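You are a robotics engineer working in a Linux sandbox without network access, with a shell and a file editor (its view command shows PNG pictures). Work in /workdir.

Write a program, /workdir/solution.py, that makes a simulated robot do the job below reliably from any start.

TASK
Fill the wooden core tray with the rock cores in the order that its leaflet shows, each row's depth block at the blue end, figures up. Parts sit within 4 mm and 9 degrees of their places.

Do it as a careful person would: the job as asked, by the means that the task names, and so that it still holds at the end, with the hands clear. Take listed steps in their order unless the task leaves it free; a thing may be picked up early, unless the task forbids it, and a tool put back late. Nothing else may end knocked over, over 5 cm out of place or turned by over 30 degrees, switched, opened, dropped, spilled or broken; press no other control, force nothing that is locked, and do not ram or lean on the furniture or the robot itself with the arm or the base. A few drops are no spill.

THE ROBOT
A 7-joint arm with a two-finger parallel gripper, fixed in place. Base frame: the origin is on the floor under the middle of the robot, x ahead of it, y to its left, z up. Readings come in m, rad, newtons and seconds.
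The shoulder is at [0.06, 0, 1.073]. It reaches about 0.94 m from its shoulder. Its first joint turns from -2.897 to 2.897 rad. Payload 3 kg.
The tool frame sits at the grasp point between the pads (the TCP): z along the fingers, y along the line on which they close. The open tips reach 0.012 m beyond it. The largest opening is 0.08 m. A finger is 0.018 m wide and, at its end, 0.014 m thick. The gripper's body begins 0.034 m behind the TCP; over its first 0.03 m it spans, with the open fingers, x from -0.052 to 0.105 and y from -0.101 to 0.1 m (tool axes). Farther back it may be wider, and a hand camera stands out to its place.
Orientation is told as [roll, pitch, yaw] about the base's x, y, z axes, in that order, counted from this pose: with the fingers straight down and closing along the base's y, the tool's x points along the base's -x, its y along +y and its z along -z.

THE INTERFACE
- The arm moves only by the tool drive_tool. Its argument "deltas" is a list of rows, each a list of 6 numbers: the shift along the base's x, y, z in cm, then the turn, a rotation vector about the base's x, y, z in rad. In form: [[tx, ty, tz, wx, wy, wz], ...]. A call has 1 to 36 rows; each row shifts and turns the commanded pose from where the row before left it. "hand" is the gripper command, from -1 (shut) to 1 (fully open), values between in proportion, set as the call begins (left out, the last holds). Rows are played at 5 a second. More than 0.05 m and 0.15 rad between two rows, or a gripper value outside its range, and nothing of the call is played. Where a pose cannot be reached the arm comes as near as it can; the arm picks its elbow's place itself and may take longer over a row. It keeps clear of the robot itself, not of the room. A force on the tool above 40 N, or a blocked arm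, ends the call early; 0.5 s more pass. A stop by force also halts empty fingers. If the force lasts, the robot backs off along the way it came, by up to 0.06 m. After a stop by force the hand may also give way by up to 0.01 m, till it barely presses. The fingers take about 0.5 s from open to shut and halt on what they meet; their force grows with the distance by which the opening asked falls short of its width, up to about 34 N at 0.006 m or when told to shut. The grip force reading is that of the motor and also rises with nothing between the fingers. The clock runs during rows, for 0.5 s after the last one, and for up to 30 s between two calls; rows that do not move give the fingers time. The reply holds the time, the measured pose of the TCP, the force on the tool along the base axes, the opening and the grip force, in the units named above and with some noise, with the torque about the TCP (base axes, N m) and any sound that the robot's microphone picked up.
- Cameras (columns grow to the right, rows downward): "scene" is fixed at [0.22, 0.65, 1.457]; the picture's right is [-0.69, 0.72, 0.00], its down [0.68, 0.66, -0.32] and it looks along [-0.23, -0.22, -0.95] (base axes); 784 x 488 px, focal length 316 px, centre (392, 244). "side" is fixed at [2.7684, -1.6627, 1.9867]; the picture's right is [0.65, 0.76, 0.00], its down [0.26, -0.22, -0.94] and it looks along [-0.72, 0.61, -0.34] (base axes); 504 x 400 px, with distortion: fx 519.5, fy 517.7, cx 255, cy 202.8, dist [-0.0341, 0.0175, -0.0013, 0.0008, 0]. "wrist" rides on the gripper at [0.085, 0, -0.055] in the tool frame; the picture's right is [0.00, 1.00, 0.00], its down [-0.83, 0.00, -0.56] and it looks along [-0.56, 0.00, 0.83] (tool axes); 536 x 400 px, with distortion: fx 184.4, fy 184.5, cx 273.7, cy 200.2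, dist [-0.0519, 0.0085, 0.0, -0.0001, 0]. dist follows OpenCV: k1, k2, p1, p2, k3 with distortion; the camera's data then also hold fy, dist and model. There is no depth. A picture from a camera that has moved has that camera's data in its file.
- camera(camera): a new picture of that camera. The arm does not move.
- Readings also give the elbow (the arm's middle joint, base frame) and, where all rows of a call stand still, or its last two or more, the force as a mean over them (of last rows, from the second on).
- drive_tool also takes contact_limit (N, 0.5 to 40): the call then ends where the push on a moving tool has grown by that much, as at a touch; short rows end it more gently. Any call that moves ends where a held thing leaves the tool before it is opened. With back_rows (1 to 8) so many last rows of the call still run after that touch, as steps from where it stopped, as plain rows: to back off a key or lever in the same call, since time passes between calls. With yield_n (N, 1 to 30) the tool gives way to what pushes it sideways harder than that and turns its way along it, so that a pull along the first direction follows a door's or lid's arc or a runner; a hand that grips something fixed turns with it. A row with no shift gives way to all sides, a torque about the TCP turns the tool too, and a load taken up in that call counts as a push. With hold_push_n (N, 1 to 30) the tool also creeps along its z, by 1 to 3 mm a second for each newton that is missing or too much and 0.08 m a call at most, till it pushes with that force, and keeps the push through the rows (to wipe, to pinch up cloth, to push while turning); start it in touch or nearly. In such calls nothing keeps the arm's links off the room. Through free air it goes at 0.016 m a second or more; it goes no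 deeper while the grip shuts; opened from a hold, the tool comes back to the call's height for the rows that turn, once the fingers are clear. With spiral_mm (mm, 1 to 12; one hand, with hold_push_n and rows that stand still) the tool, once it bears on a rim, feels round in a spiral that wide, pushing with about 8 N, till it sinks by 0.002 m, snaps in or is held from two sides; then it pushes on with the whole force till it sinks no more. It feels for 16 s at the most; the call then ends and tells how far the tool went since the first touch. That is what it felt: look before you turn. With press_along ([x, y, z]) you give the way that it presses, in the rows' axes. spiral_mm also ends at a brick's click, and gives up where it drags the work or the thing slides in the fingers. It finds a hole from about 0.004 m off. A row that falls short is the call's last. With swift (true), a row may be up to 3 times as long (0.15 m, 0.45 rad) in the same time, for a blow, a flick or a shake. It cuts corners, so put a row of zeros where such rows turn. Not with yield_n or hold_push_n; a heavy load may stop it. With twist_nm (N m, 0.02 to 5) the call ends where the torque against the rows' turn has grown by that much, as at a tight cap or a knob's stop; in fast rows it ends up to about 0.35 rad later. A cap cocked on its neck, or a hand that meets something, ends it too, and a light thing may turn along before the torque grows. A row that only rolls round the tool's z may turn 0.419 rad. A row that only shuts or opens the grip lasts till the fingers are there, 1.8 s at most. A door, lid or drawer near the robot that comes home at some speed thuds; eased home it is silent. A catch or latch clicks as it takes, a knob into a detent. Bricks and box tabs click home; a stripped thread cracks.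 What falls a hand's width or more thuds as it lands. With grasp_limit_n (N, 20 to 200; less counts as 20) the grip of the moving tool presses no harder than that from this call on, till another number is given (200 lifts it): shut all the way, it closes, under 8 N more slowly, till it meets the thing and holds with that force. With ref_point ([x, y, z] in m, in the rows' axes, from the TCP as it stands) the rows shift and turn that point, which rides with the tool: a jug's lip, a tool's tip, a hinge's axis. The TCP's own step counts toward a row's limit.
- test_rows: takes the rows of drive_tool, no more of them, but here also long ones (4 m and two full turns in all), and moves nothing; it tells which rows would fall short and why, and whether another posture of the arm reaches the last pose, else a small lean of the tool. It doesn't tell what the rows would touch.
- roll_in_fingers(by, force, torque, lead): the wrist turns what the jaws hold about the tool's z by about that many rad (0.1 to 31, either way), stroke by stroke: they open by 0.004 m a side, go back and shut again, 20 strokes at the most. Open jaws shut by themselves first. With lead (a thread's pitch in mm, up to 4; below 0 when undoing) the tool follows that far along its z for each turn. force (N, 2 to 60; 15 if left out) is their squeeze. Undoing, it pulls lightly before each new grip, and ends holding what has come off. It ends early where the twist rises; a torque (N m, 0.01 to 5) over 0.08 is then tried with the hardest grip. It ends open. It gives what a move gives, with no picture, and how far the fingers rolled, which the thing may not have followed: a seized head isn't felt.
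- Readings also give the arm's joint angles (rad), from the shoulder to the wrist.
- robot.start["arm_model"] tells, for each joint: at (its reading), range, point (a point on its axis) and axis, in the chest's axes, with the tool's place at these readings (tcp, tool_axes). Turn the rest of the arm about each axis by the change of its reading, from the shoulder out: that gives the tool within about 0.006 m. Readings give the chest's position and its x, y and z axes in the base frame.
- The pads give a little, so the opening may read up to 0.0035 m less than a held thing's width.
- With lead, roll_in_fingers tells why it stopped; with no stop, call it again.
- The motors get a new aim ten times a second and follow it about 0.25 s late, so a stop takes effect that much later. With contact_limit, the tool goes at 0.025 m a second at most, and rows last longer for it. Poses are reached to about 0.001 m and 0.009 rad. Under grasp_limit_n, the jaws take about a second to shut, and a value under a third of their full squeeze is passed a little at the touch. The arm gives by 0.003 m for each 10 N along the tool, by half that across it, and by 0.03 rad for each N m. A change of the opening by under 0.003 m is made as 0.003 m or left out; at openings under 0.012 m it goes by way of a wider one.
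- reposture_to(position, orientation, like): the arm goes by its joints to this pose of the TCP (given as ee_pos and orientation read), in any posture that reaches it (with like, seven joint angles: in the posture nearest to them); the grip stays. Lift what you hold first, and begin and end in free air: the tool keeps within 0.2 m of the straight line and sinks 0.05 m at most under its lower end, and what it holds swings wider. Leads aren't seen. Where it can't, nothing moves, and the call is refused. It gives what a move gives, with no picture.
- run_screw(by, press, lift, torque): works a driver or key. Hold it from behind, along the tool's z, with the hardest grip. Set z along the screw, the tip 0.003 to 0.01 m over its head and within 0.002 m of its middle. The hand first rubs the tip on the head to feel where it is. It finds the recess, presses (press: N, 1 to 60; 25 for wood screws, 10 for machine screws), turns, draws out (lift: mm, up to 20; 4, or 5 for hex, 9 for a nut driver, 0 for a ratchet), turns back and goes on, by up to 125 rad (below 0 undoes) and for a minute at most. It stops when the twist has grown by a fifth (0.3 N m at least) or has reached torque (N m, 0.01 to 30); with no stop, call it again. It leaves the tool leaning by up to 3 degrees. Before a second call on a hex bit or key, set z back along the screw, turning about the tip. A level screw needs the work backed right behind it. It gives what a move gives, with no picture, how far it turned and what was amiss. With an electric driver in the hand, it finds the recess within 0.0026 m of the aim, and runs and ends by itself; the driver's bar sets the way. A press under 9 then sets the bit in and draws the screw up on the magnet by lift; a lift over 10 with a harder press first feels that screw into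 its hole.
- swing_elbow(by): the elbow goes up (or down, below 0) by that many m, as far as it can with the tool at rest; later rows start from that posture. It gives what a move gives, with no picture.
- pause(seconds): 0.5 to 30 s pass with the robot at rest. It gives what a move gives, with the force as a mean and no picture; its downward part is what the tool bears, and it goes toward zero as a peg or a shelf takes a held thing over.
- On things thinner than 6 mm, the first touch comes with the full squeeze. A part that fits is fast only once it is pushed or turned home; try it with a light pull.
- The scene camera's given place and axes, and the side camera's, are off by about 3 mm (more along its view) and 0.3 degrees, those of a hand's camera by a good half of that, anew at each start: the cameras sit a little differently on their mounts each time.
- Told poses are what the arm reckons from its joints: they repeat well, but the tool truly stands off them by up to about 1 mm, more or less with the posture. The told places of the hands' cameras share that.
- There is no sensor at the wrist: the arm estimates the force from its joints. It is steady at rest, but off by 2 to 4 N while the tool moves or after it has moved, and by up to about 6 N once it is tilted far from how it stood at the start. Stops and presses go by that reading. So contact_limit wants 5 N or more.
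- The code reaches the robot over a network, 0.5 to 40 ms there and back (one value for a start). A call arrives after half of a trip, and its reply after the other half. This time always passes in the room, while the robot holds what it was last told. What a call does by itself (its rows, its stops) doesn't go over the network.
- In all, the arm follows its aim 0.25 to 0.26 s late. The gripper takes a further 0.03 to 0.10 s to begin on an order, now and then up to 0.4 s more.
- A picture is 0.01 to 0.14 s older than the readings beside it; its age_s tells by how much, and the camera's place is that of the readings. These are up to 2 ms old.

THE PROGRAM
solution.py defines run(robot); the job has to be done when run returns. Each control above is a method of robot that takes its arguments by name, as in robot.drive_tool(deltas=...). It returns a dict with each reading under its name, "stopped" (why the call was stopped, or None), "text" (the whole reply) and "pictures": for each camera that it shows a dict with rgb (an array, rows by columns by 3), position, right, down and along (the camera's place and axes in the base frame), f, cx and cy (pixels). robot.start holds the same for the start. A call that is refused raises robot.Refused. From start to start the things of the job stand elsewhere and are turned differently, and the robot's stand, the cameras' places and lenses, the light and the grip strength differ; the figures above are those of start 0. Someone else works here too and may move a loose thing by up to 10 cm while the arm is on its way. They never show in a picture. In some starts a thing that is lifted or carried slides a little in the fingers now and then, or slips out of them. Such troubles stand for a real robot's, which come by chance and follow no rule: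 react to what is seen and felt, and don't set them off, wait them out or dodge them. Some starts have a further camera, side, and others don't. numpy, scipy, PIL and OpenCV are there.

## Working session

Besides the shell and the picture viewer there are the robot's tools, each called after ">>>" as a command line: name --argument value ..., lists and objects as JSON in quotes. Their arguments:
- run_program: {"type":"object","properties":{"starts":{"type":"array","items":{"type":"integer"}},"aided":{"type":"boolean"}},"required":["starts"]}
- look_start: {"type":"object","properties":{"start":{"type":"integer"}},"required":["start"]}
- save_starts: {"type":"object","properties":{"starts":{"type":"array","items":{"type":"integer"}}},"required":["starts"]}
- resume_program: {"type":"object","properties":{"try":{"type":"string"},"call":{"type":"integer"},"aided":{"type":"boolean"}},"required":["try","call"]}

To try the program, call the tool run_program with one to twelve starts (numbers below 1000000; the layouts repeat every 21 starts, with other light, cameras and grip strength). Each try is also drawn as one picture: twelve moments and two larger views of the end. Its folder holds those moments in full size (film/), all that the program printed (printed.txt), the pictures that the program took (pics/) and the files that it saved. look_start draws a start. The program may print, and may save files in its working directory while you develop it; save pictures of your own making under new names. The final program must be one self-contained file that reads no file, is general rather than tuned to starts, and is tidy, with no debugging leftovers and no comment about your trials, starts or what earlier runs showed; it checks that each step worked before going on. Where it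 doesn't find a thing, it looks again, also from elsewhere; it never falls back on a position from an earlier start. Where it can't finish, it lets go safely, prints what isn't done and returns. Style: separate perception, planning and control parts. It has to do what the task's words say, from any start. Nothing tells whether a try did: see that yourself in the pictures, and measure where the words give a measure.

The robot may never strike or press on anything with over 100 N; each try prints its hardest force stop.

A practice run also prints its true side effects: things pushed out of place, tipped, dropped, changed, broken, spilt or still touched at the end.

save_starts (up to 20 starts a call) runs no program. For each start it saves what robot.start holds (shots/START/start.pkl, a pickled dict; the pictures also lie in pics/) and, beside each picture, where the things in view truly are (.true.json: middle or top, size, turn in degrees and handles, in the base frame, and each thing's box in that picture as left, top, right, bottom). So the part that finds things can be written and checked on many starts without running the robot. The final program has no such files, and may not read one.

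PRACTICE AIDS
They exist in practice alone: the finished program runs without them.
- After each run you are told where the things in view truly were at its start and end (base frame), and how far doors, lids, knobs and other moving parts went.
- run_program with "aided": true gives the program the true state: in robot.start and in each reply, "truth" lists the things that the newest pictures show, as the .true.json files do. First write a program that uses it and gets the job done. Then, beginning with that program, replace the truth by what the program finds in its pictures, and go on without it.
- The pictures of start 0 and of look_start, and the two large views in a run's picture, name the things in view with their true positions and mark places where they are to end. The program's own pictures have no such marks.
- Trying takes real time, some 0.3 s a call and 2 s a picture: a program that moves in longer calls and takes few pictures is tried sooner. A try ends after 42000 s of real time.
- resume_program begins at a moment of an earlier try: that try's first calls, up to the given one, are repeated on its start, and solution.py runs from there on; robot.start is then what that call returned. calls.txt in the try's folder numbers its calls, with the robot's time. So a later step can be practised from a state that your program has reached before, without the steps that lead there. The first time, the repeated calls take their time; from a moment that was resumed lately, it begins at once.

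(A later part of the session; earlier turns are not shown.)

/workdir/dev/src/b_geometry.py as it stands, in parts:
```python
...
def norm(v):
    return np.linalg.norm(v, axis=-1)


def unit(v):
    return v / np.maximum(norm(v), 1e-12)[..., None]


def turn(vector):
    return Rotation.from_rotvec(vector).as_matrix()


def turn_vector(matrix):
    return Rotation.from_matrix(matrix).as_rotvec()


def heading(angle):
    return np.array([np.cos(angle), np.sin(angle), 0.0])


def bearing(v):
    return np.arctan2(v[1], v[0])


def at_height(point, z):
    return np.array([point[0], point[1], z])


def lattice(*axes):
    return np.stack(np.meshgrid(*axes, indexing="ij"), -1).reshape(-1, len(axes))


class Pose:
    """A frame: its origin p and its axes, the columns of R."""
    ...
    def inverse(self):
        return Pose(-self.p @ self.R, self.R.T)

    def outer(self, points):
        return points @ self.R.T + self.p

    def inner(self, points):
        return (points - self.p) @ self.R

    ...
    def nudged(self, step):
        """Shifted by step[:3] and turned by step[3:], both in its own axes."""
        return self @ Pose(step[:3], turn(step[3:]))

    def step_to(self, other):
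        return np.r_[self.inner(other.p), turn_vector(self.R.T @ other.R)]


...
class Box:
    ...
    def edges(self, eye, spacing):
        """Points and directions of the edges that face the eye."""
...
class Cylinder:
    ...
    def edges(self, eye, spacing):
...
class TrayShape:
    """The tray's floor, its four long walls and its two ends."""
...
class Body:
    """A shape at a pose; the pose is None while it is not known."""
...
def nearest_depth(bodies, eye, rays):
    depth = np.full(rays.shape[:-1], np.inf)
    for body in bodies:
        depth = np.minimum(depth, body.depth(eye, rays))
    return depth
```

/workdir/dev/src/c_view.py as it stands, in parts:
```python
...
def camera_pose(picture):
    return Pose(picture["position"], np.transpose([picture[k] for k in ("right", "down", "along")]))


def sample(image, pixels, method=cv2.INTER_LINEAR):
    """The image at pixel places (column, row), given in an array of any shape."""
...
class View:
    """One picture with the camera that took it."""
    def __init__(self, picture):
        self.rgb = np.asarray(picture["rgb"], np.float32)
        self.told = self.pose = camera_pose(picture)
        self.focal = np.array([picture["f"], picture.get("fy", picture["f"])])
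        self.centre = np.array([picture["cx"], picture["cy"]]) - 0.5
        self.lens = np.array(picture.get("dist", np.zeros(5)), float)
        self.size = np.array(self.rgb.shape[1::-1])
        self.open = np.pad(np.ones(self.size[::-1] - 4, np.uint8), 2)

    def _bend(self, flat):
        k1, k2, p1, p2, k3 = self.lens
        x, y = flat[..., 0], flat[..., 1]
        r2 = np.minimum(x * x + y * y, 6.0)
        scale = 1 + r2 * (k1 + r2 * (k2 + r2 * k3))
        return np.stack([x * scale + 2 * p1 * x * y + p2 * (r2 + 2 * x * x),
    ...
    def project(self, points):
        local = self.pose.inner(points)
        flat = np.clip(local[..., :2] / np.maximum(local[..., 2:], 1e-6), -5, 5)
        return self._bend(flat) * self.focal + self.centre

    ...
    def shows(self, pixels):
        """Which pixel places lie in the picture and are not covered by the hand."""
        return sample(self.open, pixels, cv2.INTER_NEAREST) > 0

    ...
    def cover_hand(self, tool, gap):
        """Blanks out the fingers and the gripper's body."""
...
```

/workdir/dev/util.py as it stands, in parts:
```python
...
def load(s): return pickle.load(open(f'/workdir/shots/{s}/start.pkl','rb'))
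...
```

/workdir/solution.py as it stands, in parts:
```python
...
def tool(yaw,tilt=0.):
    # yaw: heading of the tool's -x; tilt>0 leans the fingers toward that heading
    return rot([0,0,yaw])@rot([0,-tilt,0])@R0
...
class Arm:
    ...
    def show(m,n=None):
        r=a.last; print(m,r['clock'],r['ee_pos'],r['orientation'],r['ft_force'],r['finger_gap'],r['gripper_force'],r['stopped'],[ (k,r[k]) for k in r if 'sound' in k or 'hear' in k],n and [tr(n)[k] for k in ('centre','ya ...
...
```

View /workdir/dev/t.png

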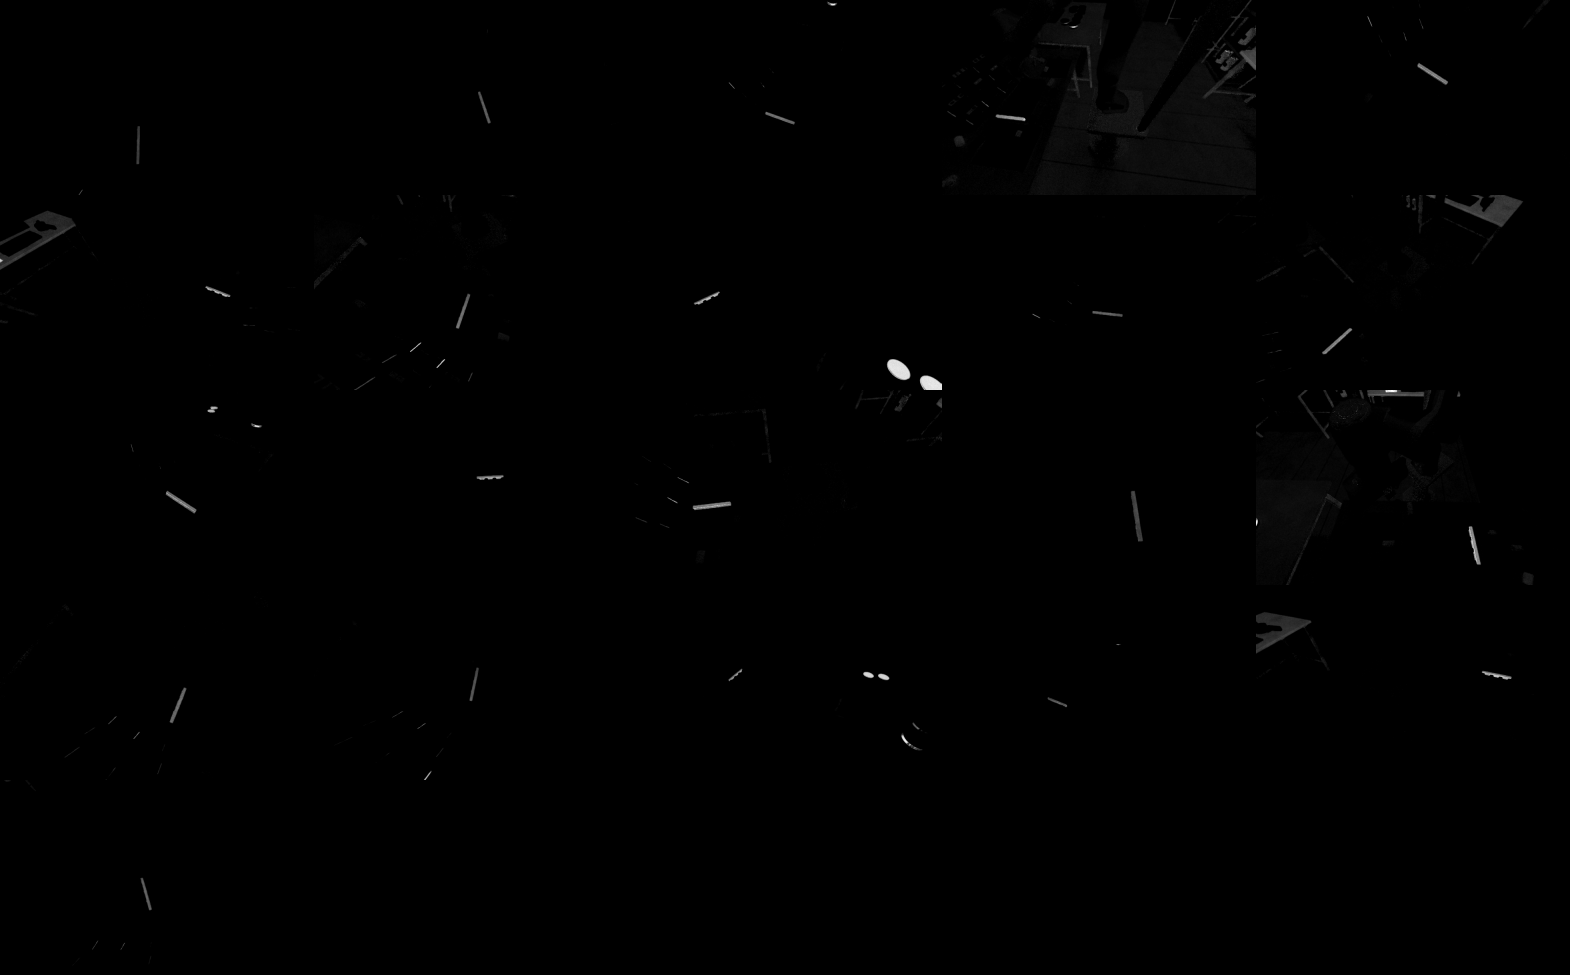

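```bash
cd /workdir/dev && cat > src/d_edges.py <<'EOF'


# ======================================================================================
# Perception: fitting shapes to edges
# ======================================================================================

class Outline:
    """The edges of a body that one view shows, and where the picture has edges near them."""

    def __init__(self, view, body, others=(), spacing=3.0):
        self.view = view
        eye = body.pose.inner(view.pose.p)
        points, runs = body.shape.edges(eye, max(spacing * norm(eye) / view.focal[0], 0.0012))
        world = body.pose.outer(points)
        ranges = norm(world - view.pose.p)
        depth = nearest_depth([body, *others], view.pose.p, unit(world - view.pose.p))
        pixels = view.project(world)
        keep = view.shows(pixels) & (depth > ranges - 0.0015)
        self.points, self.pixels = points[keep], pixels[keep]
        ahead = view.project(body.pose.outer(self.points + 1e-4 * runs[keep]))
        self.tangents = unit(ahead - self.pixels)
        self.normals = self.tangents[:, ::-1] * (1, -1)
        self.offsets = self.strengths = np.zeros(len(self.points))

    def match(self, reach):
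        """Finds for each point the clearest edge within `reach` pixels across the outline."""
        steps = np.arange(-reach - 1, reach + 1.01, 0.5)
        across = self.pixels[:, None] + self.normals[:, None] * steps[:, None]
        profile = sum(sample(self.view.tones, across + k * self.tangents[:, None], cv2.INTER_CUBIC)
                      for k in (-1, 0, 1)) / 3
        slope = norm(profile[:, 2:] - profile[:, :-2])
        before, here, after, steps = slope[:, :-2], slope[:, 1:-1], slope[:, 2:], steps[2:-2]
        peaks = here * (here >= before) * (here >= after) * self.view.shows(across[:, 2:-2])
        best = np.arange(len(peaks)), np.argmax(np.sqrt(peaks) * np.exp(-(steps / reach) ** 2), 1)
        curve = np.minimum(before[best] - 2 * here[best] + after[best], -1e-6)
        self.offsets = steps[best[1]] + np.clip(0.25 * (before[best] - after[best]) / curve, -0.5, 0.5)
        self.strengths = np.clip((peaks[best] - 0.02) / 0.06, 0, 1)
        return self

    def misses(self, pose):
        """Pixels by which the outline at `pose` lies off the matched edges."""
        moved = self.view.project(pose.outer(self.points)) - self.pixels
        return np.sum(moved * self.normals, 1) - self.offsets


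def robust_step(misses, weights, spread, drift, scale):
    """One Gauss-Newton step that shrugs off outliers and holds to a prior `drift` away."""
    base = misses(np.zeros(len(spread)))
    slopes = np.stack([(misses(1e-5 * k) - base) / 1e-5 for k in np.eye(len(spread))], 1) * spread
    step = np.zeros(len(spread))
    for width in scale * np.array([3, 2, 1.5, 1, 1, 1]):
        weighted = slopes.T * weights / (1 + ((base + slopes @ step) / width) ** 2)
        step = -np.linalg.solve(weighted @ slopes + np.eye(len(spread)), weighted @ base + drift / spread)
    return step * spread


def agreement(outlines):
    """Share of the outlines' points that have an edge right at them."""
    close = np.concatenate([o.strengths * (np.abs(o.offsets) < 0.8) for o in outlines])
    return close.sum() / max(len(close), 20)


def fit_edges(body, views, spread, others=(), reaches=(4, 3, 2, 2)):
    """Moves the body onto the views' edges, by about `spread` at most; gives the agreement."""
    prior, spread = body.pose, np.maximum(spread, 1e-7)
    for reach in reaches:
        outlines = [Outline(view, body, others).match(reach) for view in views]
        step = robust_step(
            lambda step: np.concatenate([o.misses(body.pose.nudged(step)) for o in outlines]),
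            np.concatenate([o.strengths for o in outlines]), spread, prior.step_to(body.pose), reach / 5)
        body.pose = body.pose.nudged(step)
    return agreement([Outline(view, body, others).match(2) for view in views])


def calibrate_mount(tray, views):
    """Fits the tray's pose together with how the wrist camera truly sits on its mount."""
    spread = np.array([0.02, 0.02, 0.003, 1e-7, 1e-7, 0.1] + [0.002] * 3 + [0.004] * 3)
    prior, mount = tray.pose, Pose()

    def misses(step):
        for view in views:
            view.pose = view.told @ mount.nudged(step[6:])
        return np.concatenate([o.misses(tray.pose.nudged(step[:6])) for o in outlines])

    for reach in (5, 4, 3, 2, 2):
        outlines = [Outline(view, tray).match(reach) for view in views]
        drift = np.r_[prior.step_to(tray.pose), Pose().step_to(mount)]
        step = robust_step(misses, np.concatenate([o.strengths for o in outlines]), spread, drift, reach / 5)
        tray.pose, mount = tray.pose.nudged(step[:6]), mount.nudged(step[6:])
        for view in views:
            view.pose = view.told @ mount
    return mount, agreement([Outline(view, tray).match(2) for view in views])
EOF
python3 - <<'EOF'
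import re
s=open('src/c_view.py').read()
s=s.replace('''np.uint8), 2)

    def _bend''','''np.uint8), 2)
        red, green, blue = np.log(self.rgb + 12).transpose(2, 0, 1)
        self.tones = np.dstack([(red + green + blue) / 3, 2 * (red - green), 1.5 * (blue - green)])
        self.tones[..., 1:] = cv2.GaussianBlur(self.tones[..., 1:], (0, 0), 0.7)
        self.blueness = cv2.GaussianBlur(blue - red, (0, 0), 0.7)

    def _bend''')
open('src/c_view.py','w').write(s)
EOF
cat > src/e_furniture.py <<'EOF'


# ======================================================================================
# Perception: tray, table and leaflet
# ======================================================================================

def tray_likeness(view, places):
    """How much a tray at each place (x, y, yaw) looks blue at its end and striped along its rows."""
    along = np.linspace(-0.14, 0.14, 12)

    def mean(image, points):
        spin = turn(places[:, 2:] * Z)
        world = points @ spin.transpose(0, 2, 1) + (places * (1, 1, 0) + Z * TABLE_Z)[:, None]
        return sample(image, view.project(world)).mean(1)

    end = lattice([-0.162, -0.1575, -0.153], np.linspace(-0.088, 0.088, 15), [END_TOP])
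    walls = lattice(along, np.add.outer(np.arange(-1.5, 2) * ROW_PITCH, [-0.004, 0.004]).ravel(), [DIVIDER_TOP])
    rows = lattice(along, np.add.outer(np.arange(-1, 2) * ROW_PITCH, [-0.016, 0.016]).ravel(), [DIVIDER_TOP])
    light = view.tones[..., 0].copy()
    blue = mean(view.blueness, end) - mean(view.blueness, np.vstack([walls, end * (-1, 1, 1)]))
    return np.maximum(blue, 0) * (mean(light, walls) - mean(light, rows))


def search_tray(view, guess, shift=0.03, swing=0.15):
    """The most tray-like pose near a guess, and its likeness."""
    end = guess.outer(-X * TRAY_HALF[0])
    best = np.array([end[0], end[1], bearing(guess.R[:, 0])])
    for scale in (1, 0.25):
        trials = best + lattice(*[np.linspace(-scale, scale, 11)] * 3) * (shift, shift, swing)
        places = trials + TRAY_HALF[0] * np.array([heading(yaw) for yaw in trials[:, 2]])
        likeness = tray_likeness(view, places)
        best, place = trials[likeness.argmax()], places[likeness.argmax()]
    return Pose(at_height(place, TABLE_Z), turn(Z * place[2])), likeness.max()


def find_tray(view):
    """Looks for the tray by its blue end anywhere in a view; None if it does not show."""
    cell, cells = 0.004, np.arange(-250, 250)
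    grid = lattice(cells * cell, cells * cell, [TABLE_Z + END_TOP]).reshape(len(cells), len(cells), 3)
    pixels = view.project(grid)
    neutral = np.percentile(view.blueness, 85)
    labels, _ = ndimage.label(view.shows(pixels) & (sample(view.blueness, pixels) > neutral + 0.2))
    found = [(None, 0.1)]
    for index, box in enumerate(ndimage.find_objects(labels), 1):
        points = grid[box][labels[box] == index]
        if len(points) < 40:
            continue
        variances, axes = np.linalg.eigh(np.cov(points[:, :2].T))
        width, length = np.sqrt(12 * np.abs(variances))
        if 0.13 < length < 0.24 and width < 0.08:
            for yaw in bearing(axes[:, 0]) + np.array([0, np.pi]):
                guess = Pose(points.mean(0) + TRAY_HALF[0] * heading(yaw), turn(Z * yaw))
                found.append(search_tray(view, guess))
    return max(found, key=lambda entry: entry[1])[0]
EOF
cat > src/h_paths.py <<'EOF'


# ======================================================================================
# Planning: reach and paths
# ======================================================================================

WRIST_BACK, WRIST_SIDE = 0.207, 0.088  # the wrist's centre lies this far behind and beside the TCP
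SPAN_RANGE = (0.232, 0.714)  # usable distances from the shoulder to the wrist's centre
TWIST_RANGE = (-1.90, 3.50)  # usable turns of the hand, counted from its camera facing the robot


class Reach:
    """Which tool poses the arm can take. Works on single poses and on arrays of them."""

    def __init__(self, shoulder):
        self.shoulder = np.array(shoulder, float)

    def outward(self, p):
        return unit((p - self.shoulder) * (1, 1, 0))

    def _ahead(self, p, z):
        way = p - self.shoulder
        return unit(way - z * np.sum(way * z, -1, keepdims=True))

    def span(self, p, R):
        z = R[..., 2]
        return norm(p - WRIST_BACK * z - WRIST_SIDE * self._ahead(p, z) - self.shoulder)

    def twist(self, p, R):
        ahead = self._ahead(p, R[..., 2])
        angle = np.arctan2(-np.sum(ahead * R[..., 1], -1), -np.sum(ahead * R[..., 0], -1))
        lowest = np.mean(TWIST_RANGE) - np.pi
        return (angle - lowest) % (2 * np.pi) + lowest

    def allows(self, p, R):
        span, twist = self.span(p, R), self.twist(p, R)
        bent = np.sum(self._ahead(p, R[..., 2]) * (self.outward(p) + Z), -1) > 0.3
        bent &= np.sum(unit(p - self.shoulder) * R[..., 2], -1) < 0.96
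        return (bent & (SPAN_RANGE[0] < span) & (span < SPAN_RANGE[1])
                & (TWIST_RANGE[0] < twist) & (twist < TWIST_RANGE[1]))

    def pose(self, p, z, twist):
        """The tool at p with its fingers along z and its hand turned by `twist`."""
        x = -turn(-z * twist) @ self._ahead(p, z)
        return Pose(p, np.column_stack([x, np.cross(z, x), z]))

    def between(self, a, b, share):
        """The pose part way from a to b, with the hand turning the way that its joint allows."""
        p = a.p + share * (b.p - a.p)
        radii = [norm((q - self.shoulder)[:2]) for q in (a.p, b.p, p)]
        p = p + self.outward(p) * max(min(radii[0], radii[1], 0.4) - radii[2], 0)
        z = unit(a.R[:, 2] + share * (b.R[:, 2] - a.R[:, 2]))
        return self.pose(p, z, (1 - share) * self.twist(a.p, a.R) + share * self.twist(b.p, b.R))

    def path(self, stations, stride):
        """Poses, one for each row of a call, that ease from station to station."""
        poses = []
        for a, b in itertools.pairwise(stations):
            count = max(1, int(np.ceil(1.3 * norm(b.p - a.p) / stride)))
            while True:
                even = np.arange(1, count + 1) / count
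                leg = [self.between(a, b, s) for s in even - 0.04 * np.sin(2 * np.pi * even)]
                steps = np.array([c.step_to(d) for c, d in itertools.pairwise([a] + leg)])
                excess = max(norm(steps[:, 3:]).max() / 0.14, norm(steps[:, :3]).max() / 0.048)
                if excess <= 1 or count > 150:
                    break
                count = int(count * excess) + 1
            poses += leg
        return poses
EOF
cat > src/k_control.py <<'EOF'


# ======================================================================================
# Control
# ======================================================================================

FULL_GAP = 0.08
TOOL_DOWN = np.diag([-1.0, 1.0, -1.0])


class Setback(Exception):
    """A step did not go as planned."""


class Arm:
    """Moves the tool, works the fingers and takes pictures."""

    def __init__(self, robot):
        self.robot = robot
        self._read(robot.start)
        chest = Pose(robot.start["chest position"], np.transpose(robot.start["chest axes"]))
        self.reach = Reach(chest.outer(np.array(robot.start["arm_model"]["point"][1])))
        self.camera = self.tool.inverse() @ camera_pose(robot.start["pictures"]["wrist"])
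        self.mount = Pose()

    def _read(self, reply):
        self.tool = Pose(reply["ee_pos"], Rotation.from_euler("xyz", reply["orientation"]).as_matrix() @ TOOL_DOWN)
        self.gap = reply["finger_gap"]
        self.stopped = reply["stopped"]

    def _play(self, poses, **options):
        """Drives through the poses; False if the arm was stopped or fell short."""
        calls = int(np.ceil(len(poses) / 36))
        for indices in np.array_split(np.arange(len(poses)), calls):
            leg = [self.tool] + [poses[i] for i in indices]
            rows = np.array([np.r_[100 * (b.p - a.p), turn_vector(b.R @ a.R.T)]
                             for a, b in itertools.pairwise(leg)])
            rows /= np.maximum(1, np.maximum(norm(rows[:, :3]) / 4.95, norm(rows[:, 3:]) / 0.149))[:, None]
            self._read(self.robot.drive_tool(deltas=rows.tolist(), **options))
            miss = self.tool.step_to(leg[-1])
            if self.stopped or norm(miss[:3]) > 0.006 or norm(miss[3:]) > 0.05:
                return False
        return True

    def move(self, *stations, stride=0.045, rest=0, **options):
        poses = self.reach.path([self.tool, *stations], stride)
        return self._play(poses + poses[-1:] * rest, **options)

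    def look(self):
        view = View(self.robot.camera(camera="wrist")["pictures"]["wrist"])
        view.pose = view.told @ self.mount
        view.cover_hand(self.tool, self.gap)
        return view
EOF
cat > rec.py <<'EOF'


# ---- development only: recording ----
import pickle as _pickle, traceback as _tb, time as _time
_run = run
class _Rec:
    def __init__(s, robot):
        s._r = robot; s.start = robot.start; s.Refused = robot.Refused; s.log = []; s._keep('start', {}, robot.start)
    def _keep(s, name, kw, r):
        d = dict(r); d['pictures'] = {c: {k: (cv2.imencode('.png', np.asarray(v))[1] if k == 'rgb' else v) for k, v in p.items()} for c, p in r.get('pictures', {}).items() if c != 'side'}
        s.log.append((name, kw, d))
    def __getattr__(s, name):
        def call(**kw):
            r = getattr(s._r, name)(**kw); s._keep(name, kw, r); return r
        return call
_REC = None
_LINES = []
def _dbg(*a):
    _LINES.append('[%d] ' % (len(_REC.log) - 1) + ' '.join(str(np.round(x, 4).tolist()) if isinstance(x, (np.ndarray, float, np.floating)) else str(x) for x in a))
def run(robot):
    global _REC
    _REC = _Rec(robot); del _LINES[:]; t0 = _time.process_time()
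    try:
        _run(_REC)
    finally:
        _dbg('cpu', _time.process_time() - t0)
        _pickle.dump(_REC.log, open('log.pkl', 'wb')); open('dbg.txt', 'w').write('\n'.join(_LINES) + '\n')
EOF
cat > survey0.py <<'EOF'
def run(robot):
    arm=Arm(robot); R=arm.reach
    scene=View(robot.start['pictures']['scene'])
    tray=Body(TrayShape(),find_tray(scene)); fit_edges(tray,[scene],np.array([.01,.01,0,0,0,.05]),reaches=(2,2))
    def view(x,y,h,yaw,lean):
        Rm=tray.pose.R@turn(Z*yaw)@turn(-Y*lean)@TOOL_DOWN
        p=tray.pose.outer(np.array([x,y,h]))-Rm@arm.camera.p
        while R.span(p,Rm)>.68: p=p-R.outward(p)*.01
        ok=arm.move(Pose(p,Rm),rest=1); _dbg(ok,R.twist(p,Rm),R.span(p,Rm),arm.tool.p-p); arm.look()
    h=np.pi/2
    view(0,-.03,.28,h,-.3); view(0,-.05,.22,h,.4); view(-.14,0,.2,.25,0); view(0,.06,.22,3*h-.3,-.3); view(.14,0,.2,2*h,0)
    for x in (.5,.28,-.05,-.3): view(x,-.03,.3,2*h,-.15)
EOF
cat src/*.py > lib.py && cat src/*.py survey0.py rec.py > ../solution.py && python3 -c "
from lib import *
import util,time
for s in range(21):
    d=util.load(s);t=time.time()
    v=View(d['pictures']['scene']);p=find_tray(v)
    b=Body(TrayShape(),p);a=fit_edges(b,[v],np.array([.01,.01,0,0,0,.05]),reaches=(2,2))
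    w=View(d['pictures']['wrist']);q=find_tray(w)
    print(s,b.pose.p.round(4),np.degrees(bearing(b.pose.R[:,1])).round(1),'head',np.degrees(bearing(b.pose.p-[.06,0,0])).round(),norm(b.pose.p[:2]-[.06,0]).round(2),round(search_tray(v,p)[1],2),round(a,2),q and (q.p-b.pose.p).round(3),round(time.time()-t,1))
"
```

```text
0 [0.4134 0.4855 0.74  ] 45.1 head 54.0 0.6 0.61 0.98 None 0.4
1 [0.3451 0.4148 0.74  ] 45.1 head 56.0 0.5 0.36 0.85 [ 0.001 -0.002  0.   ] 0.7
2 [0.3407 0.4842 0.74  ] 44.7 head 60.0 0.56 0.36 0.99 None 0.3
3 [0.636  0.0412 0.74  ] 0.2 head 4.0 0.58 0.33 1.0 [-0.003  0.006 -0.   ] 0.6
4 [0.6576 0.2393 0.74  ] 45.0 head 22.0 0.64 0.51 0.99 None 0.7
5 [ 0.4968 -0.3475  0.74  ] -44.9 head -39.0 0.56 0.39 0.82 [-0.008  0.01  -0.   ] 0.8
6 [0.4879 0.4102 0.74  ] 45.2 head 44.0 0.59 0.55 0.78 [-0.003 -0.001 -0.   ] 0.7
7 [0.5397 0.0923 0.74  ] -0.4 head 11.0 0.49 0.39 0.72 [-0.002  0.01  -0.   ] 0.8
8 [0.4119 0.4089 0.74  ] 45.1 head 49.0 0.54 0.4 1.0 None 0.5
9 [ 0.682  -0.0022  0.74  ] 0.1 head -0.0 0.62 0.35 0.99 [ 0.004 -0.001 -0.   ] 0.7
10 [0.5353 0.1495 0.74  ] 0.1 head 17.0 0.5 0.39 0.95 None 0.5
11 [0.5851 0.0801 0.74  ] 0.1 head 9.0 0.53 0.37 0.85 None 0.5
12 [ 0.5318 -0.0493  0.74  ] -0.2 head -6.0 0.47 0.37 1.0 [ 0.004 -0.005  0.   ] 0.5
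13 [0.3419 0.4172 0.74  ] 44.8 head 56.0 0.5 0.56 0.93 [-0.001  0.    -0.   ] 0.5
14 [ 0.4831 -0.3441  0.74  ] -44.9 head -39.0 0.55 0.6 0.77 None 0.3
15 [0.4084 0.4121 0.74  ] 45.1 head 50.0 0.54 0.47 0.69 [ 0.004  0.002 -0.   ] 0.5
16 [0.4124 0.4165 0.74  ] 45.3 head 50.0 0.55 0.52 0.78 [ 0.001  0.001 -0.   ] 0.5
17 [0.4203 0.3272 0.74  ] 45.1 head 42.0 0.49 0.31 0.78 [-0.005  0.016 -0.   ] 0.7
18 [ 0.5803 -0.052   0.74  ] -0.2 head -6.0 0.52 0.35 0.99 [ 0.005 -0.001  0.   ] 0.7
19 [0.6856 0.0334 0.74  ] -0.1 head 3.0 0.63 0.34 0.87 [-0.     0.018  0.   ] 0.7
20 [0.4134 0.4174 0.74  ] 45.4 head 50.0 0.55 0.46 0.96 [ 0.001 -0.001 -0.   ] 0.6
```

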